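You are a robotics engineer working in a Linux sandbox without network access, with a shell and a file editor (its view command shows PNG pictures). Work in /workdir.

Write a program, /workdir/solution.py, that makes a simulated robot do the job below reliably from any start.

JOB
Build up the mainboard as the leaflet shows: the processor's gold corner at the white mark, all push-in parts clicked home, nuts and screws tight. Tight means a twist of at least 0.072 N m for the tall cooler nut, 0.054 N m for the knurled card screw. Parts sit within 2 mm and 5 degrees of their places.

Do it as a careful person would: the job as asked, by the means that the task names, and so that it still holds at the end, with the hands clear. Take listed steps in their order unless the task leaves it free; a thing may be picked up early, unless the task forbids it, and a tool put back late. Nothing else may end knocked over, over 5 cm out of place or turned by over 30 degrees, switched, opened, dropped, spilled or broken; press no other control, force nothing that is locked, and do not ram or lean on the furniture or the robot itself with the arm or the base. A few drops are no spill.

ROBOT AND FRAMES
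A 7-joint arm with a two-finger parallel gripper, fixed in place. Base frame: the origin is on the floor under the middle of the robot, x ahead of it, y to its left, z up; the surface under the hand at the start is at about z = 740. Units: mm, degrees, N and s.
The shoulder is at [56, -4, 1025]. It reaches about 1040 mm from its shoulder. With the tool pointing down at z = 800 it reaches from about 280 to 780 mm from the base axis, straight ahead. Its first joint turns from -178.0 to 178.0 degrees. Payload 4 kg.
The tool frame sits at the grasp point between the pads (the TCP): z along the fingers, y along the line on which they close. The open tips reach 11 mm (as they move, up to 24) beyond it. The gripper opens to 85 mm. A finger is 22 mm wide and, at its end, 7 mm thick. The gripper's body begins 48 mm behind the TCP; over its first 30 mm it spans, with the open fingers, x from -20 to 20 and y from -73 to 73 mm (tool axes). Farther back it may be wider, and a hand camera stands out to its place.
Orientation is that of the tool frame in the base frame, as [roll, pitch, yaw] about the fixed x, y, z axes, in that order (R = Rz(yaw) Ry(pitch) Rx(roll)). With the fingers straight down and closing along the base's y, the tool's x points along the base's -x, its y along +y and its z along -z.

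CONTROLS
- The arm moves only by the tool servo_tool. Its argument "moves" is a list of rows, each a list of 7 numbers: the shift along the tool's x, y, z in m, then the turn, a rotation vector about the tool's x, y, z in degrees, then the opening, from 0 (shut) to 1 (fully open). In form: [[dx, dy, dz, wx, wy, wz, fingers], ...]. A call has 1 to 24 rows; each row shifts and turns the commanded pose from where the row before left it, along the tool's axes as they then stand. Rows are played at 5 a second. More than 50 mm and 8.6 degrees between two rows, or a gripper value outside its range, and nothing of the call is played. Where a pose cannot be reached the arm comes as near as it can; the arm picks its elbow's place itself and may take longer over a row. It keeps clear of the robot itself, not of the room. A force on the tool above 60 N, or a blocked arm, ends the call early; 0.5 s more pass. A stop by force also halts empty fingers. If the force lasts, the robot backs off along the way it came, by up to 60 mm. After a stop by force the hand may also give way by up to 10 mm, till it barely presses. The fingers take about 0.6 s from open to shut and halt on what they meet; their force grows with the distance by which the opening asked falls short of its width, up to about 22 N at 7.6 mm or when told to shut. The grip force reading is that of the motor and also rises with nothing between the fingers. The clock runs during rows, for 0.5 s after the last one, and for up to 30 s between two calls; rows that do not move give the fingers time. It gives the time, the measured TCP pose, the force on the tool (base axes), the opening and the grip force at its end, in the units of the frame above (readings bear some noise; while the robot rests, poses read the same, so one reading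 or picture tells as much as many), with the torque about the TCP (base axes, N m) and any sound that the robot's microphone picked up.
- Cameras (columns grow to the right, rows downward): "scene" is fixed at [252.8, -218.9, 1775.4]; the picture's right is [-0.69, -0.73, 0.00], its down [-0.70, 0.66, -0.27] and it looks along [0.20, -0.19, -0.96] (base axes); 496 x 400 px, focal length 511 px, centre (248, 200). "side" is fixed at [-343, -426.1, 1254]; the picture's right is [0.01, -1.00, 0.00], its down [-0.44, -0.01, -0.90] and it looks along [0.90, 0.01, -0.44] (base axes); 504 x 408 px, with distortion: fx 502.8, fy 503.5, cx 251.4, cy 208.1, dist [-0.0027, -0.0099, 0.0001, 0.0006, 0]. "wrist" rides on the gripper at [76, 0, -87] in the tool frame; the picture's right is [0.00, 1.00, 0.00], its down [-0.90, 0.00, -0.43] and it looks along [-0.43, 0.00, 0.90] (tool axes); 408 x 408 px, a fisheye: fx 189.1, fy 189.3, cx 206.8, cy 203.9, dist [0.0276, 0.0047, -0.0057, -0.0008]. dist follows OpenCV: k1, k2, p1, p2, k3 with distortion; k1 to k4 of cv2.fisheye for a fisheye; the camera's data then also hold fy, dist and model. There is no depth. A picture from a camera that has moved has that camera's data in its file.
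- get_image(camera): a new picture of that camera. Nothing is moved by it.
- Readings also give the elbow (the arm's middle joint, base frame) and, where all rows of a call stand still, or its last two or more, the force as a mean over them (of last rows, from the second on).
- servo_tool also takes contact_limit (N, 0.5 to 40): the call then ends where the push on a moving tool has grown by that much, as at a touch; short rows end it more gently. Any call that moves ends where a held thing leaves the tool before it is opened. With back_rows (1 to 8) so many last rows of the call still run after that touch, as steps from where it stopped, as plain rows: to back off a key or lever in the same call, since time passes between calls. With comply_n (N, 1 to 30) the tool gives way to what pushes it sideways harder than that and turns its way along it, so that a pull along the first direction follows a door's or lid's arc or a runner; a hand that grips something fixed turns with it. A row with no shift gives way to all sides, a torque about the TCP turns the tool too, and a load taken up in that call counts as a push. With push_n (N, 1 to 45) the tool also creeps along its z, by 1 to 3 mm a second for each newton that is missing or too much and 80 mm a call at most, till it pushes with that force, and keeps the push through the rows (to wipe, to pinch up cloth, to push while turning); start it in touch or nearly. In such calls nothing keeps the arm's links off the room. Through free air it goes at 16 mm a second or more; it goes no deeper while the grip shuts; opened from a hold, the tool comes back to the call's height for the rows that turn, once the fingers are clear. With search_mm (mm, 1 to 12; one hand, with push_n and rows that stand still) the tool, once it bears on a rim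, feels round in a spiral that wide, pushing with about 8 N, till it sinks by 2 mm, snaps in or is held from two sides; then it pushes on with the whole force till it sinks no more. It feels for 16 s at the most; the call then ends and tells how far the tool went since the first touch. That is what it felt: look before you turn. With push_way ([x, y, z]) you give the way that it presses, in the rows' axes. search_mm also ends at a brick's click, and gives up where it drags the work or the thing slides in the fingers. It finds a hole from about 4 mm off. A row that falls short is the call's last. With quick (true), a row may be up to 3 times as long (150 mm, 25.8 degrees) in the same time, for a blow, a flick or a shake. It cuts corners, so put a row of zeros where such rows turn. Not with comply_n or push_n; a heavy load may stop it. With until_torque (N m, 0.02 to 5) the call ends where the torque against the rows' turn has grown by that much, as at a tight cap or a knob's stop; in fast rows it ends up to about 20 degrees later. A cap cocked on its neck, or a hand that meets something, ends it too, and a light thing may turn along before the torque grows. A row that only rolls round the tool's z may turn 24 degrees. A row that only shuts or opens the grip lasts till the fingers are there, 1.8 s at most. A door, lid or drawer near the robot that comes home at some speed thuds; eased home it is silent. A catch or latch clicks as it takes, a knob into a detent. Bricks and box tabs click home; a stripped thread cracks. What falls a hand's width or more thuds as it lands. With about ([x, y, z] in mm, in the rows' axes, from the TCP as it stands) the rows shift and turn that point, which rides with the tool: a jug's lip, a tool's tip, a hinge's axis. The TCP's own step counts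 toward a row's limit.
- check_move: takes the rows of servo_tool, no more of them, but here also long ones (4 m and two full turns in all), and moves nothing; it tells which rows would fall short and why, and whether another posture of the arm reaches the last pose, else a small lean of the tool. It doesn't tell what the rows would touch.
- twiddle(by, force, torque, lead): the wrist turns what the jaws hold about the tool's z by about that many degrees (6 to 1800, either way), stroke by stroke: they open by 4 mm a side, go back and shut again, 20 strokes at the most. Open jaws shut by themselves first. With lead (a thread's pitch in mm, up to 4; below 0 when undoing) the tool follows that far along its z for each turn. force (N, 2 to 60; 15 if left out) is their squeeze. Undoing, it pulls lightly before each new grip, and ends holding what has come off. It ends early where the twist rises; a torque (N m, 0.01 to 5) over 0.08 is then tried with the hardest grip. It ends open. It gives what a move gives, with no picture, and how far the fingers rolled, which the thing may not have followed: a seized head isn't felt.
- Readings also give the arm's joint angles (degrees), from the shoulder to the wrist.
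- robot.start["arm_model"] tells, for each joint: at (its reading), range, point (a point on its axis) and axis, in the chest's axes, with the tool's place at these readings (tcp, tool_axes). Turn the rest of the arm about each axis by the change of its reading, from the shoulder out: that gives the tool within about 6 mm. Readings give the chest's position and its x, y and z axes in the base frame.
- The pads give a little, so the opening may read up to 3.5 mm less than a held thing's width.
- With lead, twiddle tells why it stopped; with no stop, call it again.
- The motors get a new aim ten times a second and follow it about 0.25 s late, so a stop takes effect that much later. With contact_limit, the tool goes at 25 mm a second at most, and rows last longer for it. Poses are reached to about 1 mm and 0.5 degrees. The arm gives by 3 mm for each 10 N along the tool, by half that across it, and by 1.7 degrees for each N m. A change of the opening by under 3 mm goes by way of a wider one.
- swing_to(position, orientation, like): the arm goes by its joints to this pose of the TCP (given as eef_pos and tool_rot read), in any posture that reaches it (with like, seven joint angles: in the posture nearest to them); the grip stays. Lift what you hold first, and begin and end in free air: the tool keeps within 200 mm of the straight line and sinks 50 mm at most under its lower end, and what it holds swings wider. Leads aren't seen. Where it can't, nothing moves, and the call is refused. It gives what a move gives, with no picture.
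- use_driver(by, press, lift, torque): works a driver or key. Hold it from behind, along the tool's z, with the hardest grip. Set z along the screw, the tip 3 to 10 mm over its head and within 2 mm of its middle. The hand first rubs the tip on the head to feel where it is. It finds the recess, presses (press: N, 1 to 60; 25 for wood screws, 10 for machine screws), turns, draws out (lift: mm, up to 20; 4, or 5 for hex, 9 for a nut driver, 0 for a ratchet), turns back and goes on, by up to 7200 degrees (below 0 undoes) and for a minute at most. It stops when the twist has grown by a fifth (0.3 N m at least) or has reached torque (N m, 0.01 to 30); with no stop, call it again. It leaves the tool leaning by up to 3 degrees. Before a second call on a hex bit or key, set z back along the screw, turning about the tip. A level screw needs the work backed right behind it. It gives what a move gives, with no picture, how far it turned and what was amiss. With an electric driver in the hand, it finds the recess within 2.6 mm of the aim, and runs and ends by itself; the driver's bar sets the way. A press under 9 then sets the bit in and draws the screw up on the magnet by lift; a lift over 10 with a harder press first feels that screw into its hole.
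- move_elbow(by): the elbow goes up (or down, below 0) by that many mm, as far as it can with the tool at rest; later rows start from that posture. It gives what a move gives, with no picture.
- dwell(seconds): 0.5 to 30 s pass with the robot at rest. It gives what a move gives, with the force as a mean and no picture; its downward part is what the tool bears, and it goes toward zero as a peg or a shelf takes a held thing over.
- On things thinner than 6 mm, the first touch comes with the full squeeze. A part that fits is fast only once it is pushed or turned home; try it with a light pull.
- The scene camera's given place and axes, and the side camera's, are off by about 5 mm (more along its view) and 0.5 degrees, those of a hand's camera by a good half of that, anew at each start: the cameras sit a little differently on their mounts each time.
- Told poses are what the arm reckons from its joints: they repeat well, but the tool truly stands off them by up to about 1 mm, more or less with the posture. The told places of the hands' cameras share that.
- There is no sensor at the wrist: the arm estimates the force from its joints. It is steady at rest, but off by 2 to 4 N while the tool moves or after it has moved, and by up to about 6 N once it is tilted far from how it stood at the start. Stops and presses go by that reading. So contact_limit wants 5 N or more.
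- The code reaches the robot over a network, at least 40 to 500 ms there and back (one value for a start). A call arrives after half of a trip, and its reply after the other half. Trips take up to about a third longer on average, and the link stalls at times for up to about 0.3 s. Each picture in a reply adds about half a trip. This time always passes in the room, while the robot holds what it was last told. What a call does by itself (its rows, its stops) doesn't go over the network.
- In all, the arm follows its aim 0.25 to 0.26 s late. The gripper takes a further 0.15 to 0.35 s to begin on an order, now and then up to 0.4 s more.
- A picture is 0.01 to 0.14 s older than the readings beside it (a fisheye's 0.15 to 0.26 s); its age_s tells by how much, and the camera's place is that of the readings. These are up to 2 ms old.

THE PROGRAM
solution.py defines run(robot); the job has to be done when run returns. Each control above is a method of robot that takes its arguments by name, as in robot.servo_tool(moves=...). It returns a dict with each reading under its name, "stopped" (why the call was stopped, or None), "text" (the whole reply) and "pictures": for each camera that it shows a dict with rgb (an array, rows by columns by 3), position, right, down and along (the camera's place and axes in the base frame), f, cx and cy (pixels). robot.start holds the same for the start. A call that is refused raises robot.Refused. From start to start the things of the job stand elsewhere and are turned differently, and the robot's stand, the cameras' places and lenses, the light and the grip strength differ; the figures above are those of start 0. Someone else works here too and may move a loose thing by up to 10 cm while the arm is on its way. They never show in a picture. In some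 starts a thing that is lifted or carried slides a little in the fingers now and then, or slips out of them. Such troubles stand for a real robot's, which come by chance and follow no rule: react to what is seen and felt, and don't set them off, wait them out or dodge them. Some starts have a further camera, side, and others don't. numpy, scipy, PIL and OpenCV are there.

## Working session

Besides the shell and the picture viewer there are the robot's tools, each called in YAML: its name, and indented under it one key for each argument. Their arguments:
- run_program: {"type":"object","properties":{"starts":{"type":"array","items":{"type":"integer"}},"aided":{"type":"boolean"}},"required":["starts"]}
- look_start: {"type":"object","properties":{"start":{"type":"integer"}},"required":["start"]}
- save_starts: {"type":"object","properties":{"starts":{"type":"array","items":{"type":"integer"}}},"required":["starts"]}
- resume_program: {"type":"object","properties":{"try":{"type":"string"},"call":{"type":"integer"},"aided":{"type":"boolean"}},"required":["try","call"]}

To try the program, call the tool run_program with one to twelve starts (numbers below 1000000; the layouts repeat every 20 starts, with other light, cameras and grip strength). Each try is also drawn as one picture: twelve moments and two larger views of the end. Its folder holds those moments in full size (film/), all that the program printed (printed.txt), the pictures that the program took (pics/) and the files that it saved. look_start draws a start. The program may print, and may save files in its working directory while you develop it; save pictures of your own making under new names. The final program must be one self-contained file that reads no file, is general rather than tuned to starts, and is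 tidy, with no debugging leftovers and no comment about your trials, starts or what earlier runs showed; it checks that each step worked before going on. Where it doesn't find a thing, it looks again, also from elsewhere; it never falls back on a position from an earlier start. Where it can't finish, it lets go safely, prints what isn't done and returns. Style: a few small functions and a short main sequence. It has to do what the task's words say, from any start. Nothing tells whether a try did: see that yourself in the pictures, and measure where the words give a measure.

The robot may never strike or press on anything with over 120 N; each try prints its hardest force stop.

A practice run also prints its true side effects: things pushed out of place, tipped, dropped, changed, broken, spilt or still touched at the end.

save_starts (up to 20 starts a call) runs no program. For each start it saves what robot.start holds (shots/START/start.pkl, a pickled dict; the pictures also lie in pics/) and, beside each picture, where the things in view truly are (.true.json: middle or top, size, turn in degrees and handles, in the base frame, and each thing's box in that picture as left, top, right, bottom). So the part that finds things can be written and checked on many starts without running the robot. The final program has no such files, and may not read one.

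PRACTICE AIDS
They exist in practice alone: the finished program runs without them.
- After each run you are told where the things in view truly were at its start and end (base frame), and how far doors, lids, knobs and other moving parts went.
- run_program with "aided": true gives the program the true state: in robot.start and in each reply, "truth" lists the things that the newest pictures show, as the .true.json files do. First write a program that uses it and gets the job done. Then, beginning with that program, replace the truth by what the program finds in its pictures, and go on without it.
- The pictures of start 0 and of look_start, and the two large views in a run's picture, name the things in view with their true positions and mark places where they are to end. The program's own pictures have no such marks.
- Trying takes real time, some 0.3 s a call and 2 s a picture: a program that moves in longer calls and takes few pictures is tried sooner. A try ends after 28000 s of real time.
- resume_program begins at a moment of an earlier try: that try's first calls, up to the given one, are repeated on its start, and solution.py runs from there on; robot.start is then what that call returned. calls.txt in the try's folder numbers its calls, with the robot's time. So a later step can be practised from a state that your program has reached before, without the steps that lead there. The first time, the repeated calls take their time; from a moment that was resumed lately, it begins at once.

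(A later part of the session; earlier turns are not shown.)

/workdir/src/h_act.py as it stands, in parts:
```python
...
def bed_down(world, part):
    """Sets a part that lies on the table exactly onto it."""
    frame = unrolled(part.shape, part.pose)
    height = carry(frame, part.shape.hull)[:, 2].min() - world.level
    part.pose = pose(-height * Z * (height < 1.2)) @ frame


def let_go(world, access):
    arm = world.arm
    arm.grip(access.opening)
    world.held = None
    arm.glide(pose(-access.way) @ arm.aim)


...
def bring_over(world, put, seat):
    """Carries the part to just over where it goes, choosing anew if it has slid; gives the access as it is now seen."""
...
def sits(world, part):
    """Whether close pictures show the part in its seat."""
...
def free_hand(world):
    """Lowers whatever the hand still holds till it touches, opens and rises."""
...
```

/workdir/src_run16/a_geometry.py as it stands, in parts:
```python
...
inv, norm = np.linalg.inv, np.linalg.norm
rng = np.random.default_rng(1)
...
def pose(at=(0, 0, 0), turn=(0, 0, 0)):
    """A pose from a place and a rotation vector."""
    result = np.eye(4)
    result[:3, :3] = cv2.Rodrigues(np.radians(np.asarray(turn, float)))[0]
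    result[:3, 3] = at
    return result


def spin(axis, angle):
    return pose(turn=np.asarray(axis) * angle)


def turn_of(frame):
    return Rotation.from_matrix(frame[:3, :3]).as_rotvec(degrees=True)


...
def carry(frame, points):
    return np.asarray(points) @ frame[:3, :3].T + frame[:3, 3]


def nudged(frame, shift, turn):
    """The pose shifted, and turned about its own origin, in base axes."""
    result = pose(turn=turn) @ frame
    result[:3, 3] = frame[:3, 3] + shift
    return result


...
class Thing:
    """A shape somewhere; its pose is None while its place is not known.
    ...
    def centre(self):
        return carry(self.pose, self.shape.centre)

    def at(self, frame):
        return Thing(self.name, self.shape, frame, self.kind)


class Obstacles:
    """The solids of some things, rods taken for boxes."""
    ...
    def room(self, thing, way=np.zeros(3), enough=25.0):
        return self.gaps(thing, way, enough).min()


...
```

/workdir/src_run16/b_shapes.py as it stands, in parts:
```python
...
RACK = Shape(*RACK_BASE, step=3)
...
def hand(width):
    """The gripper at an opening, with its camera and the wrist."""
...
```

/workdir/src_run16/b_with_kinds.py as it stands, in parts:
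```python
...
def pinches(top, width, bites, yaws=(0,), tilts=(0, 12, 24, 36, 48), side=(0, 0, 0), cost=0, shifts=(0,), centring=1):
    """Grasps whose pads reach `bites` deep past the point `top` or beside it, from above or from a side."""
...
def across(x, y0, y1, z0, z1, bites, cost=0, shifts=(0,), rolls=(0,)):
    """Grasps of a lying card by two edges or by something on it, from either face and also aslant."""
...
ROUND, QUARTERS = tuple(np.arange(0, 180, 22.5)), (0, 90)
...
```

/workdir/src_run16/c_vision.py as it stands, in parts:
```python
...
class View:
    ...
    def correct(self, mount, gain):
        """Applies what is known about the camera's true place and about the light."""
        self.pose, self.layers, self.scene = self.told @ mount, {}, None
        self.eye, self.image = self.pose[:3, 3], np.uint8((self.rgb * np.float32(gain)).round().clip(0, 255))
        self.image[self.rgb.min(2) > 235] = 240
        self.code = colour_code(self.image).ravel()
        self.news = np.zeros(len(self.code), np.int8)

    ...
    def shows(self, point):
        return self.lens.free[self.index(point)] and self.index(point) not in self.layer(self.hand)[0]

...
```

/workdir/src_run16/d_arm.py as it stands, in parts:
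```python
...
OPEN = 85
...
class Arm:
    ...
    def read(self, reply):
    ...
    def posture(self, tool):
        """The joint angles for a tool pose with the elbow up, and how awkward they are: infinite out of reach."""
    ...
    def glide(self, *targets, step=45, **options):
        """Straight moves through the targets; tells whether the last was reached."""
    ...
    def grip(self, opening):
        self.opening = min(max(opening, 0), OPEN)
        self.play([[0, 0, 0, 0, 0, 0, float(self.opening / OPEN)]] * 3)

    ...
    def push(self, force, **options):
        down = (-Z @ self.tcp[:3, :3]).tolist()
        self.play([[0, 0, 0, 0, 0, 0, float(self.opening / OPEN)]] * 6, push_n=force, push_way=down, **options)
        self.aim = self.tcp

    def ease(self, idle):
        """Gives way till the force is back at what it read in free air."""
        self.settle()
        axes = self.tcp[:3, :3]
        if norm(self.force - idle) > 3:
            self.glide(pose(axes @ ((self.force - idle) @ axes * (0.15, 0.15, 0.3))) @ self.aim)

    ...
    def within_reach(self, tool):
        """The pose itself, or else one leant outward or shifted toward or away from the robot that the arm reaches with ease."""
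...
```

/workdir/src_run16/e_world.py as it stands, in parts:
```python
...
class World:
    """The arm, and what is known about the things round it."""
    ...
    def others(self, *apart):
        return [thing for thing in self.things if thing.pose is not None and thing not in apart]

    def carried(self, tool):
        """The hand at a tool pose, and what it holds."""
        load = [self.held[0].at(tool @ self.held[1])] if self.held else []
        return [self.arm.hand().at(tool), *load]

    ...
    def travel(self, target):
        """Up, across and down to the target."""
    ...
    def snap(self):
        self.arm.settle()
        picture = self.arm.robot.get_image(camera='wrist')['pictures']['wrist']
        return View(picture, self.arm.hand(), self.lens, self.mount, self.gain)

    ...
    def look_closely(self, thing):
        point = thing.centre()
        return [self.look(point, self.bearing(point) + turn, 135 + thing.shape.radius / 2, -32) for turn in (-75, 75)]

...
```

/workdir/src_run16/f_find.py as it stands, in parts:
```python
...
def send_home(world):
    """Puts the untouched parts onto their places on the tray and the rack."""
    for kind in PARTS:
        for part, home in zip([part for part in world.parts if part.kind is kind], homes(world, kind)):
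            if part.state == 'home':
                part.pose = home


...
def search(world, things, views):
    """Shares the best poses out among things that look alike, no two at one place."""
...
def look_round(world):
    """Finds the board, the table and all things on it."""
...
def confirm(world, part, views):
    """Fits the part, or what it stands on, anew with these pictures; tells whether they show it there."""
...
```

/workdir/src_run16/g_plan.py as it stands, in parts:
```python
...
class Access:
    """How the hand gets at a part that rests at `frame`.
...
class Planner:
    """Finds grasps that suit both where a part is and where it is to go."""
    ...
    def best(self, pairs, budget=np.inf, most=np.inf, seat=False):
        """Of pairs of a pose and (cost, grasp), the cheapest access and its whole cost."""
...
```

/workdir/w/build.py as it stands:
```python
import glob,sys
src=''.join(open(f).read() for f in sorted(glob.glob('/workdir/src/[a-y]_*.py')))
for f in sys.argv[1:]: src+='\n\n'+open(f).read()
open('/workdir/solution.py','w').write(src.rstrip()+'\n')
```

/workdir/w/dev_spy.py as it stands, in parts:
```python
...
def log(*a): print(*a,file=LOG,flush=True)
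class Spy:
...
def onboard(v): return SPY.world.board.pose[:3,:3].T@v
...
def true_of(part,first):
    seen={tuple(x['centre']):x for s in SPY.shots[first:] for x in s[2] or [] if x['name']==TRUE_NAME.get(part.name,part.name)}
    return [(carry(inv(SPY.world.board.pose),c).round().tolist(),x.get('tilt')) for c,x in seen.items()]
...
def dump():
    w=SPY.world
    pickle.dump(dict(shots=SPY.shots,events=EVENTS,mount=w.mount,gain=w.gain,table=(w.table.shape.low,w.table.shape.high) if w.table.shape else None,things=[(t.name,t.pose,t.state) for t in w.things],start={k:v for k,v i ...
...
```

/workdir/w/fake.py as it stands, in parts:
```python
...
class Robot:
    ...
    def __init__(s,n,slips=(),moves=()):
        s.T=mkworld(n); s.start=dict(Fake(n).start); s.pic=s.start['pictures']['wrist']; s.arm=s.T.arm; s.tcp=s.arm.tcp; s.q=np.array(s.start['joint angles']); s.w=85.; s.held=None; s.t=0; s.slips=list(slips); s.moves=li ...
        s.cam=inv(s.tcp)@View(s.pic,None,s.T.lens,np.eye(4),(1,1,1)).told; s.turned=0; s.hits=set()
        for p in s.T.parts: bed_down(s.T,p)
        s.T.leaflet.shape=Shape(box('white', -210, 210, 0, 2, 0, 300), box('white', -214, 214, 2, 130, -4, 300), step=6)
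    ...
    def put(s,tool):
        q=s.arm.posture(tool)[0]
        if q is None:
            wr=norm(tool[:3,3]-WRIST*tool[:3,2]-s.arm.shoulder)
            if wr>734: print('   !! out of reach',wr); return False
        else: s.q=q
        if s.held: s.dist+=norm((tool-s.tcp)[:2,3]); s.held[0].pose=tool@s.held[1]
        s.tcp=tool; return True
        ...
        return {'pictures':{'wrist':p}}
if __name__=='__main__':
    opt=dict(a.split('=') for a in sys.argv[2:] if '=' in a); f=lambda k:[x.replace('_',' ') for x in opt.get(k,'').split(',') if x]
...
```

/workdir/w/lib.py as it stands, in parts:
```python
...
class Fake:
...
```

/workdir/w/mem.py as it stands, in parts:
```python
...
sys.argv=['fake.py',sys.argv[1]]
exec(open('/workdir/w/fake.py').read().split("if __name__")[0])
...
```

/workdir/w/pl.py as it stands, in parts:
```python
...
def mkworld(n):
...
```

```bash
cd /workdir; export OMP_NUM_THREADS=1 OPENBLAS_NUM_THREADS=1; cat > w/mkfast.py <<'E'
from pl import *
def go(n):
    w=mkworld(n); B=inv(w.board.pose)
    return [np.r_[(B@t.pose)[:3,3],turn_of(B@t.pose)].round(2).tolist() for t in [*w.furniture.values(),*w.parts]], [t.centre().round().tolist() for t in w.parts]
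if __name__=='__main__':
    with Pool(2,maxtasksperchild=1) as p: R=p.map(go,range(20),1)
    open('/workdir/w/dev_fast.py','w').write('KNOWN='+repr([r[0] for r in R])+'\nCENTRES='+repr([r[1] for r in R])+'''
def find_furniture(world,views):
    T=np.array([x['centre'] for x in SPY.start['truth'] if 'centre' in x]); world.n=n=int(np.argmin([np.median(norm(np.array(c)[:,None]-T,axis=2).min(0)) for c in CENTRES])); log('LAYOUT',n)
    for t,p in zip([*world.furniture.values(),*world.parts],KNOWN[n]):
        t.pose=world.board.pose@pose(p[:3],p[3:]); t.mark=.1
        t.views=sorted(views,key=lambda v:norm(v.eye-t.centre())+500*(not v.shows(t.centre())))[:4]
    world.furniture['rack'].shape=RACK; send_home(world)
_stock=take_stock
def take_stock(world,views,*a):
    if a: _stock(world,views,*a)
''')
E
(cd w; time python3 mkfast.py); cat > w/dev_lab1.py <<'E'
CAP=900
def relocate(world,part):
    part.state='lost'; world.arm.opening=OPEN; n=len(SPY.shots); search(world,[part],world.look_closely(part)); part.state='loose'; part.views=(); bed_down(world,part)
    log('LAB at',part.name,carry(inv(world.board.pose),part.centre()),part.pose[2,:3].round(2).tolist(),true_of(part,n))
def best_grasp(world,part,grasps):
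    pl=Planner(world,part); return min(grasps,key=lambda g:world.arm.posture(part.pose@g.tool)[1]+(Obstacles(world.others(part,world.table,world.furniture['tray'])).room(Thing('',hand(round(g.width+8)),part.pose@g.tool))<2)*20+50*((part.pose@g.tool)[2,2]>-.5))
def trial(tag,world,part,grasps,opening,deeper,closes,keep=False,flat=None):
    arm=world.arm; g=best_grasp(world,part,grasps); arm.opening=opening
    world.travel(arm.within_reach(pose(60*Z)@part.pose@g.tool)); confirm(world,part,[world.snap()])
    if flat is not None:
        c=part.centre(); part.pose=nudged(part.pose@pose(part.shape.centre),0,np.degrees(np.cross(max([s*a for a in part.pose[:3,:3].T for s in(1,-1)],key=lambda a:a[2]),Z)))@pose(-part.shape.centre)
        part.pose=pose((flat-carry(part.pose,part.shape.hull)[:,2].min())*Z)@part.pose
    tool=part.pose@g.tool; arm.glide(pose(12*Z)@tool); arm.correct(); f0=arm.force[2]
    arm.glide(pose(-deeper*Z)@tool,step=4); out=f'down {(arm.tcp-tool)[2,3]:.1f} F{arm.force[2]-f0:.1f}'
    for c in closes: arm.grip(c); out+=f' | {c}: w{arm.width:.1f} z{(arm.tcp-tool)[2,3]:.1f}'
    try: arm.glide(pose(15*Z)@tool,step=5)
    except Trouble: pass
    ok=abs(arm.width-g.width)<2.5; log(f'LAB {tag} {"OK" if ok else "FAIL"} {out} | up w{arm.width:.1f}')
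    if keep and ok: world.held=(part,inv(g.tool)); part.state='loose'; return g
    if ok: arm.glide(pose(.7*Z)@tool,step=4); arm.grip(g.width+10); arm.glide(pose(15*Z)@tool)
    part.state='loose'; part.views=()
def to_table(world,part,roll=0):
    arm=world.arm; O=Obstacles(world.others(part,world.table)); best=None
    for _ in range(400):
        p=carry(world.board.pose,(rng.uniform(170,420),rng.uniform(-170,150),0)); tool=pose((p-part.at(arm.tcp@world.held[1]).centre())*(X+Y))@arm.tcp@spin(X,roll)
        tool=pose((world.level+.5-carry(tool@world.held[1],part.shape.hull)[:,2].min())*Z)@tool
        c=min(O.room(t,enough=60) for t in world.carried(tool))+O.room(part.at(tool@world.held[1]),enough=70)-10*arm.posture(tool)[1]
        if not best or c>best[0]: best=c,tool
    world.travel(pose(15*Z)@best[1]); arm.glide(best[1],contact_limit=6); part.pose=arm.tcp@world.held[1]; arm.grip(arm.width+(30 if roll else 10)); world.held=None; arm.glide(pose(30*Z)@arm.aim); relocate(world,part)
def lab_cpu(world):
    arm=world.arm; p=world.parts[0]; lid=lambda b,t=(0,):pinches((0,0,4.8),30.7,(b,),QUARTERS,t,centring=1.8); ped=p.pose[2,3]
    trial('lid preload',world,p,lid(3.2),34.5,1.8,[0])
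    trial('lid 1.9 staged',world,p,lid(1.9),42,0,[33.5,30,26.5,22,0],flat=ped)
    trial('lid 1.2 staged',world,p,lid(1.2),42,0,[33.5,30,26.5,22,0],flat=ped)
    trial('lid 1.9 direct',world,p,lid(1.9),42,0,[0],flat=ped)
    trial('lid preload',world,p,lid(3.2),34.5,1,[0],flat=ped)
    g=trial('substrate tilt',world,p,pinches((0,0,1.6),37.5,(4,),QUARTERS,(22,),centring=2),47,0,[0],True,flat=ped)
    seat=world.board.pose@pose(p.kind.seats[0][:3]); put=Access(seat,g,seat@g.tool,44,-30*Z,0,[],True)
    log('LAB strain',arm.posture(put.tool)[1]); put=bring_over(world,put,seat); arm.glide(pose(-6*Z)@put.tool,contact_limit=6); log('LAB touch',onboard((arm.tcp-put.tool)[:3,3]),arm.force,arm.width)
    arm.push(8); log('LAB push',onboard((arm.tcp-put.tool)[:3,3]),arm.force,arm.width); arm.ease(np.zeros(3)); p.pose=seat; let_go(world,put); n=len(SPY.shots); log('LAB sits',sits(world,p),true_of(p,n))
    if trial('lid preload socket',world,p,lid(3.2),34.5,1.8,[0],True,flat=seat[2,3]): to_table(world,p)
    trial('lid preload table',world,p,lid(3.2),34.5,1.8,[0],flat=world.level)
    sub=pinches((0,0,1.6),37.5,(1.6,),QUARTERS,(0,))
    trial('substrate table staged',world,p,sub,45,1.5,[40,36.5,33,29,0],flat=world.level)
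    trial('substrate table direct',world,p,sub,45,1.5,[0],flat=world.level)
def lab_cell(world):
    p=world.parts[2]; rim=lambda b:pinches((0,0,3.2),20,(b,),QUARTERS,(0,))
    if trial('cell pedestal',world,p,rim(5),32,0,[0],True): to_table(world,p)
    for d,c in((1.5,[0]),(0,[0]),(3,[0]),(-1,[23,19.5,16,12,0]),(-1,[0])): trial(f'cell table {d}',world,p,rim(3.2),28,d,c,flat=world.level)
def lab_mem(world):
    p=min(world.parts[5:8],key=lambda p:norm(p.centre()[:2]))
    if trial('memory rack',world,p,pinches((0,0,30),3.6,(12,),tilts=(0,)),14,0,[0],True): to_table(world,p,35)
    for d,c in((1.5,[0]),(0,[0]),(3,[0]),(1.5,[33,29.5,26,22,0])): trial(f'memory table {d}',world,p,[g for g in across(0,-.7,.7,0,30,(2.5,)) if abs(g.tool[1,2])>.99],40,d,c,flat=world.level)
def run(robot):
    global SPY
    SPY=Spy(robot); world=World(SPY); look_round(world)
    for f in(lab_cpu,lab_cell,lab_mem):
        try: f(world)
        except Cap: break
        except Exception: log('LAB crash',traceback.format_exc()[-300:]); free_hand(world)
    dump()
E
python3 - <<'E'
import re
s=open('/workdir/w/fake.py').read()
s=s.replace("s.start=dict(Fake(n).start);","s.start=dict(Fake(n).start); s.start['truth']=[dict(name=p.name,centre=p.centre().tolist()) for p in s.T.parts];")
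open('/workdir/w/fake.py','w').write(s)
E
cd w; time python3 fake.py 3 dev_spy.py dev_fast.py dev_lab1.py | tail -20; grep "LAB\|LAYOUT" /tmp/fk3/log.txt | cut -c1-200
```

```text
   t96 processor put down 52.6 over the table [-0.  0.  1.]
   t110 processor put down 67.6 over the table [-0.  0.  1.]
   !! t155 hand in table0 by 1.1 tcp [419.5 -86.3  23.3]
   t156 coin cell put down 0.9 over the table [-0.  0.  1.]
   t189 coin cell put down 2.2 over the table [-0.  0.  1.]
   t202 coin cell put down 0.7 over the table [-0.  0.  1.]
   t214 coin cell put down 3.7 over the table [-0.  0.  1.]
   t231 coin cell put down -0.3 over the table [-0.  0.  1.]
   t243 coin cell put down -0.3 over the table [-0.  0.  1.]
   !! t252 memory card in rack1 by 4.0 tcp [258.1  87.3  50.9]
   !! t256 memory card in processor0 by 4.6 tcp [313.7  -7.   90. ]
   t260 memory card put down 0.6 over the table [0.  0.6 0.8]
   !! out of reach 747.8837642461698
   !! out of reach 737.3947755464824
   !! out of reach 737.745517942906
   !! out of reach 739.7282138351616
   !! t304 memory card in table0 by 3.4 tcp [ 407.  -174.4   15.2]
   t307 memory card put down 11.6 over the table [0.  0.6 0.8]
   t316 memory card put down 13.9 over the table [0.  0.6 0.8]
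sim 329 s, real 16 s
LAYOUT 3
LAB lid preload FAIL down -1.8 F0.0 | 0: w34.4 z-1.8 | up w34.4
LAB lid 1.9 staged FAIL down 0.0 F0.0 | 33.5: w37.6 z0.0 | 30: w37.6 z0.0 | 26.5: w37.6 z0.0 | 22: w37.6 z0.0 | 0: w37.6 z0.0 | up w37.6
LAB lid 1.2 staged FAIL down 0.0 F0.0 | 33.5: w37.6 z0.0 | 30: w37.6 z0.0 | 26.5: w37.6 z0.0 | 22: w37.6 z0.0 | 0: w37.6 z0.0 | up w37.6
LAB lid 1.9 direct FAIL down 0.0 F0.0 | 0: w0.0 z0.0 | up w0.0
LAB lid preload FAIL down -1.0 F0.0 | 0: w0.0 z-1.0 | up w0.0
LAB substrate tilt FAIL down 0.0 F0.0 | 0: w0.0 z0.0 | up w0.0
LAB crash ^^^^^
LAB cell pedestal OK down 0.0 F0.0 | 0: w20.0 z0.0 | up w20.0
LAB at coin cell [419.9 -86.4   1.6] [0.0, -0.0, 1.0] []
LAB cell table 1.5 OK down -1.5 F0.0 | 0: w20.0 z-1.5 | up w20.0
LAB cell table 0 OK down 0.0 F0.0 | 0: w20.0 z0.0 | up w20.0
LAB cell table 3 OK down -3.0 F0.0 | 0: w20.0 z-3.0 | up w20.0
LAB cell table -1 OK down 1.0 F0.0 | 23: w23.0 z1.0 | 19.5: w20.0 z1.0 | 16: w20.0 z1.0 | 12: w20.0 z1.0 | 0: w20.0 z1.0 | up w20.0
LAB cell table -1 OK down 1.0 F0.0 | 0: w20.0 z1.0 | up w20.0
LAB memory rack OK down 0.0 F0.0 | 0: w3.6 z0.0 | up w3.6
LAB at memory card [ 406.7 -148.7   12.5] [-0.0, 0.58, 0.81] []
LAB memory table 1.5 FAIL down 50.1 F0.0 | 0: w0.0 z50.1 | up w0.0
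LAB memory table 0 FAIL down 0.0 F0.0 | 0: w13.5 z0.0 | up w13.5
LAB memory table 3 FAIL down -3.0 F0.0 | 0: w8.7 z-3.0 | up w8.7
LAB memory table 1.5 FAIL down -1.5 F0.0 | 33: w33.0 z-1.5 | 29.5: w29.5 z-1.5 | 26: w26.0 z-1.5 | 22: w22.0 z-1.5 | 0: w0.0 z-1.5 | up w0.0
real	0m17.220s
user	0m31.662s
sys	0m1.173s

real	0m18.480s
user	0m18.335s
sys	0m0.139s
```

```bash
cd /workdir; sed -i 's/-10\*arm.posture(tool)\[1\]$/-10*arm.posture(tool)[1]-max(norm(p[:2])-600,0)/' w/dev_lab1.py; python3 w/build.py w/dev_spy.py w/dev_fast.py w/dev_lab1.py
```

```text
(no output)
```

run_program:
  starts: [103,107,108,110,111,114]
  aided: true

```text
start 103: the program ran to its end; ended at 302 s after 207 calls; force stops 3, the hardest at 90 N; side effects: none; picture: runs/017_start103/film.png
truly, at the start (base frame, mm): processor middle [56.0, -632.0, 763.0], turned -133.0 degrees; processor heat sink middle [384.0, -180.0, 757.0], turned -130.0 degrees; coin cell middle [115.0, -578.0, 763.0], turned -133.0 degrees; beeper middle [100.0, -757.0, 747.0], turned -114.0 degrees; tall cooler nut middle [57.0, -439.0, 759.0], turned -38.0 degrees; tall cooler nut middle [-58.0, -499.0, 759.0], turned -8.0 degrees; small cooler fan middle [632.0, -401.0, 747.0], turned 80.0 degrees; square chipset heat sink middle [485.0, -121.0, 748.0], turned 97.0 degrees; long regulator heat sink middle [159.0, -316.0, 751.0], turned -161.0 degrees; long memory card middle [165.0, -672.0, 763.0], turned -134.0 degrees; long memory card middle [188.0, -694.0, 763.0], turned -134.0 degrees; long memory card middle [211.0, -716.0, 763.0], turned -134.0 degrees; graphics card middle [454.0, -507.0, 751.0], turned -40.0 degrees; knurled card screw middle [98.0, -535.0, 757.0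], turned -133.0 degrees; network card middle [399.0, -339.0, 758.0], turned -147.0 degrees; knurled card screw middle [68.0, -568.0, 757.0], turned -133.0 degrees
truly, at the end (base frame, mm): processor middle [269.0, -484.0, 759.0], turned -135.0 degrees; processor heat sink middle [384.0, -180.0, 757.0], turned -130.0 degrees; coin cell middle [116.0, -578.0, 763.0], turned -133.0 degrees; beeper middle [100.0, -757.0, 747.0], turned -114.0 degrees; tall cooler nut middle [57.0, -439.0, 759.0], turned -38.0 degrees; tall cooler nut middle [-58.0, -499.0, 759.0], turned -8.0 degrees; small cooler fan middle [632.0, -401.0, 747.0], turned 80.0 degrees; square chipset heat sink middle [485.0, -121.0, 748.0], turned 97.0 degrees; long regulator heat sink middle [159.0, -316.0, 751.0], turned -161.0 degrees; long memory card middle [165.0, -672.0, 763.0], turned -134.0 degrees; long memory card middle [188.0, -694.0, 763.0], turned -134.0 degrees; long memory card middle [211.0, -716.0, 763.0], turned -134.0 degrees; graphics card middle [454.0, -507.0, 751.0], turned -40.0 degrees; knurled card screw middle [98.0, -535.0, 757.0], turned -133.0 degrees; network card middle [399.0, -339.0, 758.0], turned -147.0 degrees; knurled card screw middle [68.0, -568.0, 757.0], turned -133.0 degrees

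start 107: the program ran to its end; ended at 394 s after 231 calls; force stops 3, the hardest at 64 N; side effects: none; picture: runs/017_start107/film.png
truly, at the start (base frame, mm): processor middle [191.0, -615.0, 763.0], turned -135.0 degrees; processor heat sink middle [507.0, -161.0, 757.0], turned -151.0 degrees; coin cell middle [252.0, -564.0, 763.0], turned -135.0 degrees; beeper middle [170.0, -470.0, 747.0], turned -138.0 degrees; tall cooler nut middle [213.0, -454.0, 759.0], turned -51.0 degrees; tall cooler nut middle [175.0, -521.0, 763.0], turned -135.0 degrees; small cooler fan middle [373.0, -238.0, 747.0], turned 15.0 degrees; square chipset heat sink middle [710.0, -422.0, 748.0], turned -145.0 degrees; long regulator heat sink middle [687.0, -172.0, 751.0], turned -16.0 degrees; long memory card middle [284.0, -688.0, 763.0], turned -110.0 degrees; long memory card middle [314.0, -699.0, 763.0], turned -110.0 degrees; long memory card middle [344.0, -710.0, 763.0], turned -110.0 degrees; graphics card middle [538.0, -374.0, 763.0], turned 53.0 degrees; knurled card screw middle [264.0, -494.0, 751.0], turned -171.0 degrees; network card middle [704.0, -241.0, 749.0], turned -139.0 degrees; knurled card screw middle [247.0, -605.0, 757.0], turned 100.0 degrees
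truly, at the end (base frame, mm): processor middle [253.0, -677.0, 745.0], turned 70.0 degrees; processor heat sink middle [507.0, -161.0, 757.0], turned -151.0 degrees; coin cell middle [247.0, -560.0, 763.0], turned -138.0 degrees; beeper middle [170.0, -470.0, 747.0], turned -138.0 degrees; tall cooler nut middle [215.0, -451.0, 759.0], turned -54.0 degrees; tall cooler nut middle [172.0, -516.0, 763.0], turned -137.0 degrees; small cooler fan middle [373.0, -238.0, 747.0], turned 15.0 degrees; square chipset heat sink middle [710.0, -422.0, 748.0], turned -145.0 degrees; long regulator heat sink middle [687.0, -172.0, 751.0], turned -16.0 degrees; long memory card middle [285.0, -689.0, 763.0], turned -110.0 degrees; long memory card middle [314.0, -699.0, 763.0], turned -110.0 degrees; long memory card middle [344.0, -710.0, 763.0], turned -110.0 degrees; graphics card middle [538.0, -374.0, 763.0], turned 53.0 degrees; knurled card screw middle [264.0, -494.0, 751.0], turned -171.0 degrees; network card middle [704.0, -241.0, 749.0], turned -139.0 degrees; knurled card screw middle [265.0, -623.0, 747.0], turned 45.0 degrees

start 108: the program crashed; ended at 262 s after 174 calls; force stops 0; side effects: none; picture: runs/017_start108/film.png
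truly, at the start (base frame, mm): processor middle [120.0, -615.0, 763.0], turned -135.0 degrees; processor heat sink middle [444.0, -169.0, 757.0], turned -135.0 degrees; coin cell middle [182.0, -564.0, 763.0], turned -135.0 degrees; beeper middle [-15.0, -598.0, 747.0], turned -16.0 degrees; tall cooler nut middle [83.0, -438.0, 759.0], turned 56.0 degrees; tall cooler nut middle [153.0, -423.0, 759.0], turned 148.0 degrees; small cooler fan middle [645.0, -212.0, 747.0], turned -97.0 degrees; square chipset heat sink middle [435.0, -79.0, 748.0], turned -9.0 degrees; long regulator heat sink middle [345.0, -200.0, 751.0], turned -40.0 degrees; long memory card middle [202.0, -670.0, 763.0], turned -124.0 degrees; long memory card middle [229.0, -688.0, 763.0], turned -124.0 degrees; long memory card middle [255.0, -706.0, 763.0], turned -124.0 degrees; graphics card middle [553.0, -286.0, 761.0], turned 130.0 degrees; knurled card screw middle [226.0, -532.0, 751.0], turned -177.0 degrees; network card middle [356.0, -338.0, 765.0], turned 135.0 degrees; knurled card screw middle [134.0, -552.0, 757.0], turned -135.0 degrees
truly, at the end (base frame, mm): processor middle [341.0, -484.0, 759.0], turned -135.0 degrees; processor heat sink middle [444.0, -169.0, 757.0], turned -135.0 degrees; coin cell middle [182.0, -564.0, 763.0], turned -135.0 degrees; beeper middle [-15.0, -598.0, 747.0], turned -16.0 degrees; tall cooler nut middle [83.0, -438.0, 759.0], turned 56.0 degrees; tall cooler nut middle [153.0, -423.0, 759.0], turned 148.0 degrees; small cooler fan middle [645.0, -212.0, 747.0], turned -97.0 degrees; square chipset heat sink middle [435.0, -79.0, 748.0], turned -9.0 degrees; long regulator heat sink middle [345.0, -200.0, 751.0], turned -40.0 degrees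; long memory card middle [202.0, -670.0, 763.0], turned -124.0 degrees; long memory card middle [229.0, -688.0, 763.0], turned -124.0 degrees; long memory card middle [255.0, -706.0, 763.0], turned -124.0 degrees; graphics card middle [553.0, -286.0, 761.0], turned 130.0 degrees; knurled card screw middle [226.0, -532.0, 751.0], turned -177.0 degrees; network card middle [356.0, -338.0, 765.0], turned 135.0 degrees; knurled card screw middle [134.0, -552.0, 757.0], turned -135.0 degrees
Traceback (most recent call last):
  File "solution.py", line 2126, in run
    try: f(world)
         ~^^^^^^^
  File "solution.py", line 2110, in lab_cpu
    trial('lid preload table',world,p,lid(3.2),34.5,1.8,[0],flat=world.level)
    ~~~~~^^^^^^^^^^^^^^^^^^^^^^^^^^^^^^^^^^^^^^^^^^^^^^^^^^^^^^^^^^^^^^^^^^^^
  File "solution.py", line 2083, in trial
    for c in closes: arm.grip(c); out+=f' | {c}: w{arm.width:.1f} z{(arm.tcp-tool)[2,3]:.1f}'
                     ~~~~~~~~^^^
  File "solution.py", line 945, in grip
    self.play([[0, 0, 0, 0, 0, 0, float(self.opening / OPEN)]] * 3)
    ~~~~~~~~~^^^^^^^^^^^^^^^^^^^^^^^^^^^^^^^^^^^^^^^^^^^^^^^^^^^^^^
  File "solution.py", line 908, in play
    self.read(self.robot.servo_tool(moves=rows[first:first + 24], **options))
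    ~~~~~~~~~^^^^^^^^^^^^^^^^^^^^^^^^^^^^^^^^^^^^^^^^^^^^^^^^^^^^^^^^^^^^^^^^
  File "solution.py", line 870, in read
    raise Trouble('the part slipped out of the hand')
<run_path>.Trouble: the part slipped out of the hand

During handling of the above exception, another exception occurred:

Traceback (most recent call last):
  File "solution.py", line 2128, in run
    except Exception: log('LAB crash',traceback.format_exc()[-300:]); free_hand(world)
                                                                      ~~~~~~~~~^^^^^^^
  File "solution.py", line 1917, in free_hand
    arm.glide(world.raised(arm.aim, 150))
    ~~~~~~~~~^^^^^^^^^^^^^^^^^^^^^^^^^^^^
  File "solution.py", line 922, in glide
    self.play(rows, **options)
    ~~~~~~~~~^^^^^^^^^^^^^^^^^
  File "solution.py", line 908, in play
    self.read(self.robot.servo_tool(moves=rows[first:first + 24], **options))
    ~~~~~~~~~^^^^^^^^^^^^^^^^^^^^^^^^^^^^^^^^^^^^^^^^^^^^^^^^^^^^^^^^^^^^^^^^
  File "solution.py", line 870, in read
    raise Trouble('the part slipped out of the hand')
<run_path>.Trouble: the part slipped out of the hand

start 110: the program ran to its end; ended at 544 s after 361 calls; force stops 0; side effects: none; picture: runs/017_start110/film.png
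truly, at the start (base frame, mm): processor middle [144.0, -550.0, 763.0], turned -134.0 degrees; processor heat sink middle [453.0, -56.0, 757.0], turned -140.0 degrees; coin cell middle [205.0, -498.0, 763.0], turned -134.0 degrees; beeper middle [444.0, -322.0, 758.0], turned 122.0 degrees; tall cooler nut middle [206.0, -377.0, 759.0], turned -30.0 degrees; tall cooler nut middle [145.0, -321.0, 759.0], turned 71.0 degrees; small cooler fan middle [612.0, -55.0, 747.0], turned 49.0 degrees; square chipset heat sink middle [740.0, -313.0, 748.0], turned -66.0 degrees; long regulator heat sink middle [549.0, 16.0, 751.0], turned 110.0 degrees; long memory card middle [266.0, -542.0, 763.0], turned -146.0 degrees; long memory card middle [284.0, -569.0, 763.0], turned -146.0 degrees; long memory card middle [301.0, -595.0, 763.0], turned -146.0 degrees; graphics card middle [560.0, -314.0, 770.0], turned 152.0 degrees; knurled card screw middle [218.0, -444.0, 757.0], turned -5.0 degrees; network card middle [329.0, -127.0, 749.0], turned -158.0 degrees; knurled card screw middle [158.0, -487.0, 757.0], turned -134.0 degrees
truly, at the end (base frame, mm): processor middle [45.0, -563.0, 742.0], turned -136.0 degrees; processor heat sink middle [453.0, -56.0, 757.0], turned -140.0 degrees; coin cell middle [54.0, -420.0, 742.0], turned -132.0 degrees; beeper middle [444.0, -322.0, 758.0], turned 122.0 degrees; tall cooler nut middle [206.0, -377.0, 759.0], turned -30.0 degrees; tall cooler nut middle [145.0, -321.0, 759.0], turned 71.0 degrees; small cooler fan middle [612.0, -55.0, 747.0], turned 49.0 degrees; square chipset heat sink middle [740.0, -313.0, 748.0], turned -66.0 degrees; long regulator heat sink middle [549.0, 16.0, 751.0], turned 110.0 degrees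; long memory card middle [19.0, -484.0, 742.0], turned -146.0 degrees; long memory card middle [283.0, -569.0, 763.0], turned -146.0 degrees; long memory card middle [301.0, -595.0, 763.0], turned -146.0 degrees; graphics card middle [560.0, -314.0, 770.0], turned 152.0 degrees; knurled card screw middle [231.0, -430.0, 747.0], turned -45.0 degrees; network card middle [329.0, -127.0, 749.0], turned -158.0 degrees; knurled card screw middle [158.0, -487.0, 757.0], turned -134.0 degrees

start 111: the program crashed; ended at 256 s after 194 calls; force stops 1, the hardest at 60 N; side effects: none; picture: runs/017_start111/film.png
truly, at the start (base frame, mm): processor middle [120.0, -544.0, 763.0], turned -135.0 degrees; processor heat sink middle [453.0, -112.0, 757.0], turned -129.0 degrees; coin cell middle [182.0, -493.0, 763.0], turned -135.0 degrees; beeper middle [62.0, -366.0, 747.0], turned -145.0 degrees; tall cooler nut middle [136.0, -419.0, 763.0], turned -135.0 degrees; tall cooler nut middle [102.0, -355.0, 759.0], turned 163.0 degrees; small cooler fan middle [597.0, -129.0, 747.0], turned -126.0 degrees; square chipset heat sink middle [501.0, 2.0, 748.0], turned -132.0 degrees; long regulator heat sink middle [381.0, -74.0, 751.0], turned 24.0 degrees; long memory card middle [237.0, -620.0, 763.0], turned -113.0 degrees; long memory card middle [267.0, -632.0, 763.0], turned -113.0 degrees; long memory card middle [296.0, -645.0, 763.0], turned -113.0 degrees; graphics card middle [666.0, -316.0, 753.0], turned 137.0 degrees; knurled card screw middle [258.0, -494.0, 751.0], turned -71.0 degrees; network card middle [344.0, -195.0, 752.0], turned 110.0 degrees; knurled card screw middle [134.0, -481.0, 757.0], turned -135.0 degrees
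truly, at the end (base frame, mm): processor middle [340.0, -414.0, 759.0], turned -135.0 degrees; processor heat sink middle [453.0, -112.0, 757.0], turned -129.0 degrees; coin cell middle [182.0, -493.0, 763.0], turned -135.0 degrees; beeper middle [62.0, -366.0, 747.0], turned -145.0 degrees; tall cooler nut middle [136.0, -419.0, 763.0], turned -135.0 degrees; tall cooler nut middle [102.0, -355.0, 759.0], turned 163.0 degrees; small cooler fan middle [597.0, -129.0, 747.0], turned -126.0 degrees; square chipset heat sink middle [501.0, 2.0, 748.0], turned -132.0 degrees; long regulator heat sink middle [381.0, -74.0, 751.0], turned 24.0 degrees; long memory card middle [237.0, -620.0, 763.0], turned -113.0 degrees; long memory card middle [267.0, -632.0, 763.0], turned -113.0 degrees; long memory card middle [296.0, -645.0, 763.0], turned -113.0 degrees; graphics card middle [666.0, -316.0, 753.0], turned 137.0 degrees; knurled card screw middle [258.0, -494.0, 751.0], turned -71.0 degrees; network card middle [344.0, -195.0, 752.0], turned 110.0 degrees; knurled card screw middle [134.0, -481.0, 757.0], turned -135.0 degrees
Traceback (most recent call last):
  File "solution.py", line 2126, in run
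    try: f(world)
         ~^^^^^^^
  File "solution.py", line 2113, in lab_cpu
    trial('substrate table direct',world,p,sub,45,1.5,[0],flat=world.level)
    ~~~~~^^^^^^^^^^^^^^^^^^^^^^^^^^^^^^^^^^^^^^^^^^^^^^^^^^^^^^^^^^^^^^^^^^
  File "solution.py", line 2077, in trial
    world.travel(arm.within_reach(pose(60*Z)@part.pose@g.tool)); confirm(world,part,[world.snap()])
    ~~~~~~~~~~~~^^^^^^^^^^^^^^^^^^^^^^^^^^^^^^^^^^^^^^^^^^^^^^^
  File "solution.py", line 1054, in travel
    raise Trouble('the arm did not get where it was sent')
<run_path>.Trouble: the arm did not get where it was sent

During handling of the above exception, another exception occurred:

Traceback (most recent call last):
  File "solution.py", line 2128, in run
    except Exception: log('LAB crash',traceback.format_exc()[-300:]); free_hand(world)
                                                                      ~~~~~~~~~^^^^^^^
  File "solution.py", line 1917, in free_hand
    arm.glide(world.raised(arm.aim, 150))
    ~~~~~~~~~^^^^^^^^^^^^^^^^^^^^^^^^^^^^
  File "solution.py", line 922, in glide
    self.play(rows, **options)
    ~~~~~~~~~^^^^^^^^^^^^^^^^^
  File "solution.py", line 908, in play
    self.read(self.robot.servo_tool(moves=rows[first:first + 24], **options))
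    ~~~~~~~~~^^^^^^^^^^^^^^^^^^^^^^^^^^^^^^^^^^^^^^^^^^^^^^^^^^^^^^^^^^^^^^^^
  File "solution.py", line 870, in read
    raise Trouble('the part slipped out of the hand')
<run_path>.Trouble: the part slipped out of the hand

start 114: the program ran to its end; ended at 324 s after 235 calls; force stops 0; side effects: mb memory1 is still touched; picture: runs/017_start114/film.png
truly, at the start (base frame, mm): processor middle [90.0, -642.0, 763.0], turned -138.0 degrees; processor heat sink middle [465.0, -131.0, 757.0], turned 20.0 degrees; coin cell middle [154.0, -593.0, 763.0], turned -138.0 degrees; beeper middle [313.0, -554.0, 758.0], turned -57.0 degrees; tall cooler nut middle [111.0, -428.0, 759.0], turned -79.0 degrees; tall cooler nut middle [79.0, -547.0, 763.0], turned -138.0 degrees; small cooler fan middle [355.0, -205.0, 747.0], turned -177.0 degrees; square chipset heat sink middle [734.0, -321.0, 748.0], turned -96.0 degrees; long regulator heat sink middle [270.0, -262.0, 751.0], turned 75.0 degrees; long memory card middle [178.0, -678.0, 763.0], turned -127.0 degrees; long memory card middle [203.0, -698.0, 763.0], turned -127.0 degrees; long memory card middle [229.0, -717.0, 763.0], turned -127.0 degrees; graphics card middle [546.0, -295.0, 760.0], turned -64.0 degrees; knurled card screw middle [239.0, -538.0, 751.0], turned -49.0 degrees; network card middle [345.0, -455.0, 776.0], turned 39.0 degrees; knurled card screw middle [108.0, -579.0, 757.0], turned -138.0 degrees
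truly, at the end (base frame, mm): processor middle [85.0, -636.0, 763.0], turned -137.0 degrees; processor heat sink middle [465.0, -131.0, 757.0], turned 20.0 degrees; coin cell middle [172.0, -491.0, 742.0], turned -135.0 degrees; beeper middle [313.0, -554.0, 758.0], turned -57.0 degrees; tall cooler nut middle [111.0, -428.0, 759.0], turned -79.0 degrees; tall cooler nut middle [80.0, -547.0, 763.0], turned -138.0 degrees; small cooler fan middle [355.0, -205.0, 747.0], turned -177.0 degrees; square chipset heat sink middle [734.0, -321.0, 748.0], turned -96.0 degrees; long regulator heat sink middle [270.0, -262.0, 751.0], turned 75.0 degrees; long memory card middle [-31.0, -606.0, 769.0], turned -131.0 degrees; long memory card middle [203.0, -698.0, 763.0], turned -127.0 degrees; long memory card middle [229.0, -717.0, 763.0], turned -127.0 degrees; graphics card middle [546.0, -295.0, 760.0], turned -64.0 degrees; knurled card screw middle [239.0, -538.0, 751.0], turned -49.0 degrees; network card middle [345.0, -455.0, 776.0], turned 39.0 degrees; knurled card screw middle [109.0, -579.0, 757.0], turned -138.0 degrees
```

```bash
cd /workdir; for s in 103 107 108 110 111 114; do echo "== $s"; grep "LAB" runs/017_start$s/log.txt | sed 's/^LAB //; s/  */ /g' | cut -c1-175; done
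```

```text
== 103
lid preload OK down -0.5 F3.6 | 0: w30.9 z-0.0 | up w30.9
lid 1.9 staged FAIL down -0.3 F-1.1 | 33.5: w34.0 z-0.4 | 30: w30.0 z0.3 | 26.5: w26.0 z1.6 | 22: w21.2 z2.0 | 0: w0.0 z1.8 | up w0.0
lid 1.2 staged FAIL down 0.4 F-1.1 | 33.5: w33.6 z0.2 | 30: w29.6 z0.3 | 26.5: w26.9 z1.0 | 22: w22.1 z1.3 | 0: w0.0 z1.2 | up w0.0
lid 1.9 direct FAIL down -0.1 F-0.6 | 0: w0.0 z1.8 | up w0.0
lid preload OK down -0.8 F0.4 | 0: w30.9 z-0.2 | up w30.9
substrate tilt OK down -0.3 F-1.1 | 0: w37.6 z0.1 | up w37.6
strain 0.29458167593945367
touch [-0.1 -0.1 1.4] [ 1.6 -1.5 0.3] 37.6
push [-0.1 -0.1 1.4] [0.6 0.8 8.5] 37.6
sits True [([52.0, 28.0, 19.0], 0)]
lid preload socket FAIL down 1.0 F6.9 | 0: w4.0 z3.4 | up w0.0
lid preload table OK down 14.6 F23.4 | 0: w30.9 z15.5 | up w30.9
substrate table staged FAIL down 10.2 F21.1 | 40: w44.3 z10.7 | 36.5: w44.3 z10.7 | 33: w44.3 z10.7 | 29: w44.3 z10.7 | 0: w44.3 z10.7 | up w44.3
substrate table direct OK down 10.4 F20.2 | 0: w38.0 z10.7 | up w37.6
crash hin_reach(pose(60*Z)@part.pose@g.tool)); confirm(world,part,[world.snap()])
crash hin_reach(pose(60*Z)@part.pose@g.tool)); confirm(world,part,[world.snap()])
== 107
lid preload OK down -0.4 F2.9 | 0: w30.8 z0.5 | up w30.8
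lid 1.9 staged OK down -0.1 F-0.7 | 33.5: w33.9 z-0.1 | 30: w31.2 z-0.3 | 26.5: w31.2 z-0.3 | 22: w30.8 z-0.1 | 0: w30.8 z-0.1 | up w30.8
lid 1.2 staged FAIL down -0.3 F2.3 | 33.5: w33.5 z-0.4 | 30: w30.4 z-0.3 | 26.5: w25.7 z1.7 | 22: w21.4 z2.0 | 0: w0.0 z1.8 | up w0.0
lid 1.9 direct FAIL down -0.1 F-1.5 | 0: w0.0 z2.4 | up w0.0
lid preload OK down -0.3 F2.3 | 0: w30.8 z0.3 | up w30.8
substrate tilt OK down -0.4 F0.0 | 0: w37.4 z0.0 | up w37.4
strain 0.0
touch [ 0.5 -0.1 1.5] [-0.7 5.8 -0.4] 37.4
push [ 0.4 -0. 1.4] [-1.3 6.8 7.9] 37.4
sits True [([52.0, 28.0, 19.0], 0)]
lid preload socket FAIL down 1.3 F3.6 | 0: w0.0 z3.4 | up w0.0
lid preload table OK down 16.9 F20.7 | 0: w31.6 z16.4 | up w30.8
substrate table staged FAIL down 10.8 F20.1 | 40: w44.5 z11.1 | 36.5: w44.5 z11.0 | 33: w44.5 z11.0 | 29: w44.5 z10.9 | 0: w44.5 z11.0 | up w44.5
substrate table direct FAIL down 11.0 F19.9 | 0: w43.7 z11.3 | up w43.3
crash hin_reach(pose(60*Z)@part.pose@g.tool)); confirm(world,part,[world.snap()])
memory rack FAIL down 9.1 F7.8 | 0: w34.3 z8.8 | up w34.3
memory table 1.5 FAIL down 54.3 F0.7 | 0: w0.0 z55.6 | up w0.0
crash hin_reach(pose(60*Z)@part.pose@g.tool)); confirm(world,part,[world.snap()])
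== 108
lid preload OK down -0.1 F5.0 | 0: w31.3 z1.0 | up w31.3
lid 1.9 staged OK down -1.3 F1.4 | 33.5: w33.1 z-0.1 | 30: w31.0 z-0.1 | 26.5: w31.0 z0.0 | 22: w31.0 z0.0 | 0: w31.0 z0.0 | up w31.0
lid 1.2 staged FAIL down 0.1 F1.2 | 33.5: w33.1 z-0.1 | 30: w30.2 z0.8 | 26.5: w26.6 z2.0 | 22: w22.3 z2.3 | 0: w0.0 z2.2 | up w0.0
lid 1.9 direct OK down -0.5 F0.3 | 0: w31.0 z-0.2 | up w31.0
lid preload OK down 0.1 F2.2 | 0: w31.0 z1.2 | up w31.0
substrate tilt OK down -0.3 F1.4 | 0: w37.4 z-0.0 | up w37.4
strain 0.0
touch [0.6 0.5 1.8] [ 0.1 -2.4 -0.6] 37.4
push [0.5 0.4 1.6] [-1.1 0.1 7.6] 37.4
sits True [([52.0, 27.0, 20.0], 0)]
lid preload socket FAIL down 2.0 F6.1 | 0: w0.0 z4.4 | up w0.0
crash self.read(self.robot.servo_tool(moves=rows[first:first + 24], **options))
== 110
lid preload OK down -0.8 F1.0 | 0: w30.8 z0.0 | up w30.8
lid 1.9 staged FAIL down -0.4 F-1.1 | 33.5: w33.2 z-0.6 | 30: w30.8 z-0.5 | 26.5: w26.0 z1.9 | 22: w25.6 z1.9 | 0: w0.0 z2.0 | up w0.0
lid 1.2 staged FAIL down -0.5 F-1.0 | 33.5: w33.6 z-0.5 | 30: w30.8 z0.1 | 26.5: w26.0 z0.9 | 22: w20.8 z1.6 | 0: w0.0 z1.6 | up w0.0
lid 1.9 direct FAIL down 0.1 F-1.5 | 0: w0.0 z2.2 | up w0.0
lid preload OK down -0.3 F1.8 | 0: w30.8 z0.7 | up w30.8
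substrate tilt OK down -0.6 F0.4 | 0: w37.6 z-0.2 | up w37.6
strain 0.0
touch [ 0.1 -0.1 1.5] [ 0.1 -0.3 0.7] 37.6
push [ 0.1 -0.1 1.4] [-0.8 1.4 8.8] 37.6
sits True [([52.0, 28.0, 19.0], 0)]
lid preload socket OK down 1.2 F5.4 | 0: w30.8 z1.0 | up w30.8
at processor [418.2 -73.4 3.1] [0.02, 0.02, 1.0] [([419.0, -74.0, 2.0], 0)]
lid preload table OK down -0.6 F3.3 | 0: w31.2 z0.3 | up w31.2
substrate table staged FAIL down -1.0 F1.1 | 40: w40.4 z-0.1 | 36.5: w37.2 z0.1 | 33: w32.0 z2.0 | 29: w30.8 z2.2 | 0: w30.8 z2.2 | up w30.8
substrate table direct FAIL down -1.0 F0.3 | 0: w30.8 z2.4 | up w30.8
cell pedestal OK down 0.7 F0.0 | 0: w20.0 z0.8 | up w20.0
at coin cell [ 307.8 -170. 1.6] [0.0, 0.0, 1.0] [([308.0, -169.0, 2.0], 0)]
cell table 1.5 OK down -0.2 F4.8 | 0: w20.0 z0.4 | up w20.0
cell table 0 OK down -0.2 F-1.0 | 0: w20.0 z0.2 | up w20.0
cell table 3 OK down -0.4 F8.1 | 0: w20.0 z-0.0 | up w20.0
cell table -1 FAIL down 0.3 F0.0 | 23: w22.8 z1.5 | 19.5: w20.0 z1.5 | 16: w15.2 z3.3 | 12: w11.6 z3.3 | 0: w0.0 z3.0 | up w0.0
cell table -1 OK down 0.2 F-0.9 | 0: w20.0 z0.5 | up w20.0
memory rack OK down 0.0 F-1.7 | 0: w4.0 z0.4 | up w3.6
at memory card [ 379.1 -150.5 2.2] [-0.0, 1.0, -0.02] [([380.0, -151.0, 2.0], 90), ([253.0, 97.0, 23.0], 0), ([258.0, 128.0, 23.0], 0)]
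memory table 1.5 OK down -1.1 F1.9 | 0: w30.0 z-0.0 | up w30.0
memory table 0 OK down -0.1 F0.1 | 0: w30.0 z0.3 | up w30.0
memory table 3 OK down -1.2 F5.7 | 0: w30.0 z0.1 | up w30.0
memory table 1.5 OK down -1.0 F2.1 | 33: w45.2 z-1.4 | 29.5: w30.0 z0.1 | 26: w30.0 z0.1 | 22: w30.0 z0.1 | 0: w30.0 z0.1 | up w30.0
== 111
lid preload OK down -0.5 F4.5 | 0: w30.7 z0.0 | up w30.7
lid 1.9 staged FAIL down -0.1 F3.2 | 33.5: w33.5 z-0.2 | 30: w30.4 z0.2 | 26.5: w24.7 z1.9 | 22: w22.4 z2.1 | 0: w0.0 z2.0 | up w0.0
lid 1.2 staged FAIL down -0.7 F-0.2 | 33.5: w33.5 z-0.7 | 30: w30.4 z-0.5 | 26.5: w26.8 z1.4 | 22: w22.4 z1.7 | 0: w0.0 z1.6 | up w0.0
lid 1.9 direct FAIL down -0.1 F1.0 | 0: w0.0 z2.1 | up w0.0
lid preload OK down -0.7 F0.5 | 0: w31.2 z0.4 | up w31.2
substrate tilt OK down -0.2 F1.7 | 0: w37.7 z-0.3 | up w37.7
strain 0.0
touch [0.5 0. 1.9] [ 0.4 -0.5 1.5] 37.7
push [0.4 0.1 1.9] [-2.9 -0.9 7.4] 37.7
sits True [([53.0, 28.0, 19.0], 0)]
lid preload socket FAIL down 1.1 F8.2 | 0: w0.0 z3.5 | up w0.0
lid preload table FAIL down 16.5 F23.3 | 0: w0.0 z19.7 | up w0.0
substrate table staged OK down 11.1 F20.2 | 40: w40.8 z11.6 | 36.5: w38.0 z10.9 | 33: w37.2 z10.8 | 29: w37.2 z10.7 | 0: w37.2 z10.7 | up w37.2
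crash hin_reach(pose(60*Z)@part.pose@g.tool)); confirm(world,part,[world.snap()])
== 114
lid preload OK down -0.6 F1.1 | 0: w30.9 z0.6 | up w30.9
lid 1.9 staged FAIL down 0.0 F3.2 | 33.5: w34.0 z0.0 | 30: w29.9 z1.2 | 26.5: w25.8 z1.9 | 22: w21.8 z2.2 | 0: w0.0 z2.3 | up w0.0
crash self.read(self.robot.servo_tool(moves=rows[first:first + 24], **options))
cell pedestal OK down 0.3 F0.9 | 0: w20.1 z0.2 | up w20.1
at coin cell [176.8 -79.9 1.6] [0.0, 0.0, 1.0] [([177.0, -80.0, 2.0], 0)]
cell table 1.5 OK down -0.3 F3.6 | 0: w20.1 z0.2 | up w20.1
cell table 0 OK down -0.1 F-0.9 | 0: w20.1 z0.2 | up w20.1
cell table 3 OK down -0.2 F6.9 | 0: w20.1 z0.2 | up w20.1
cell table -1 OK down 0.9 F-0.2 | 23: w23.5 z0.9 | 19.5: w20.1 z0.9 | 16: w20.1 z1.1 | 12: w20.1 z1.1 | 0: w20.1 z1.1 | up w20.1
crash self.read(self.robot.servo_tool(moves=rows[first:first + 24], **options))
memory rack OK down -0.3 F-0.2 | 0: w3.7 z-0.4 | up w3.7
at memory card [ 400.1 -147.2 9.7] [-0.0, 0.8, -0.6] [([400.0, -148.0, 9.0], 125), ([300.0, 82.0, 23.0], 0), ([295.0, 114.0, 23.0], 0)]
memory table 1.5 FAIL down -0.4 F3.2 | 0: w3.7 z0.6 | up w3.7
memory table 0 FAIL down 2.4 F3.6 | 0: w0.0 z3.8 | up w0.0
memory table 3 OK down -1.1 F5.3 | 0: w29.9 z0.4 | up w29.9
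memory table 1.5 FAIL down -0.8 F3.2 | 33: w39.1 z-1.0 | 29.5: w29.6 z0.2 | 26: w26.9 z0.4 | 22: w21.8 z0.4 | 0: w3.7 z0.6 | up w3.7
```

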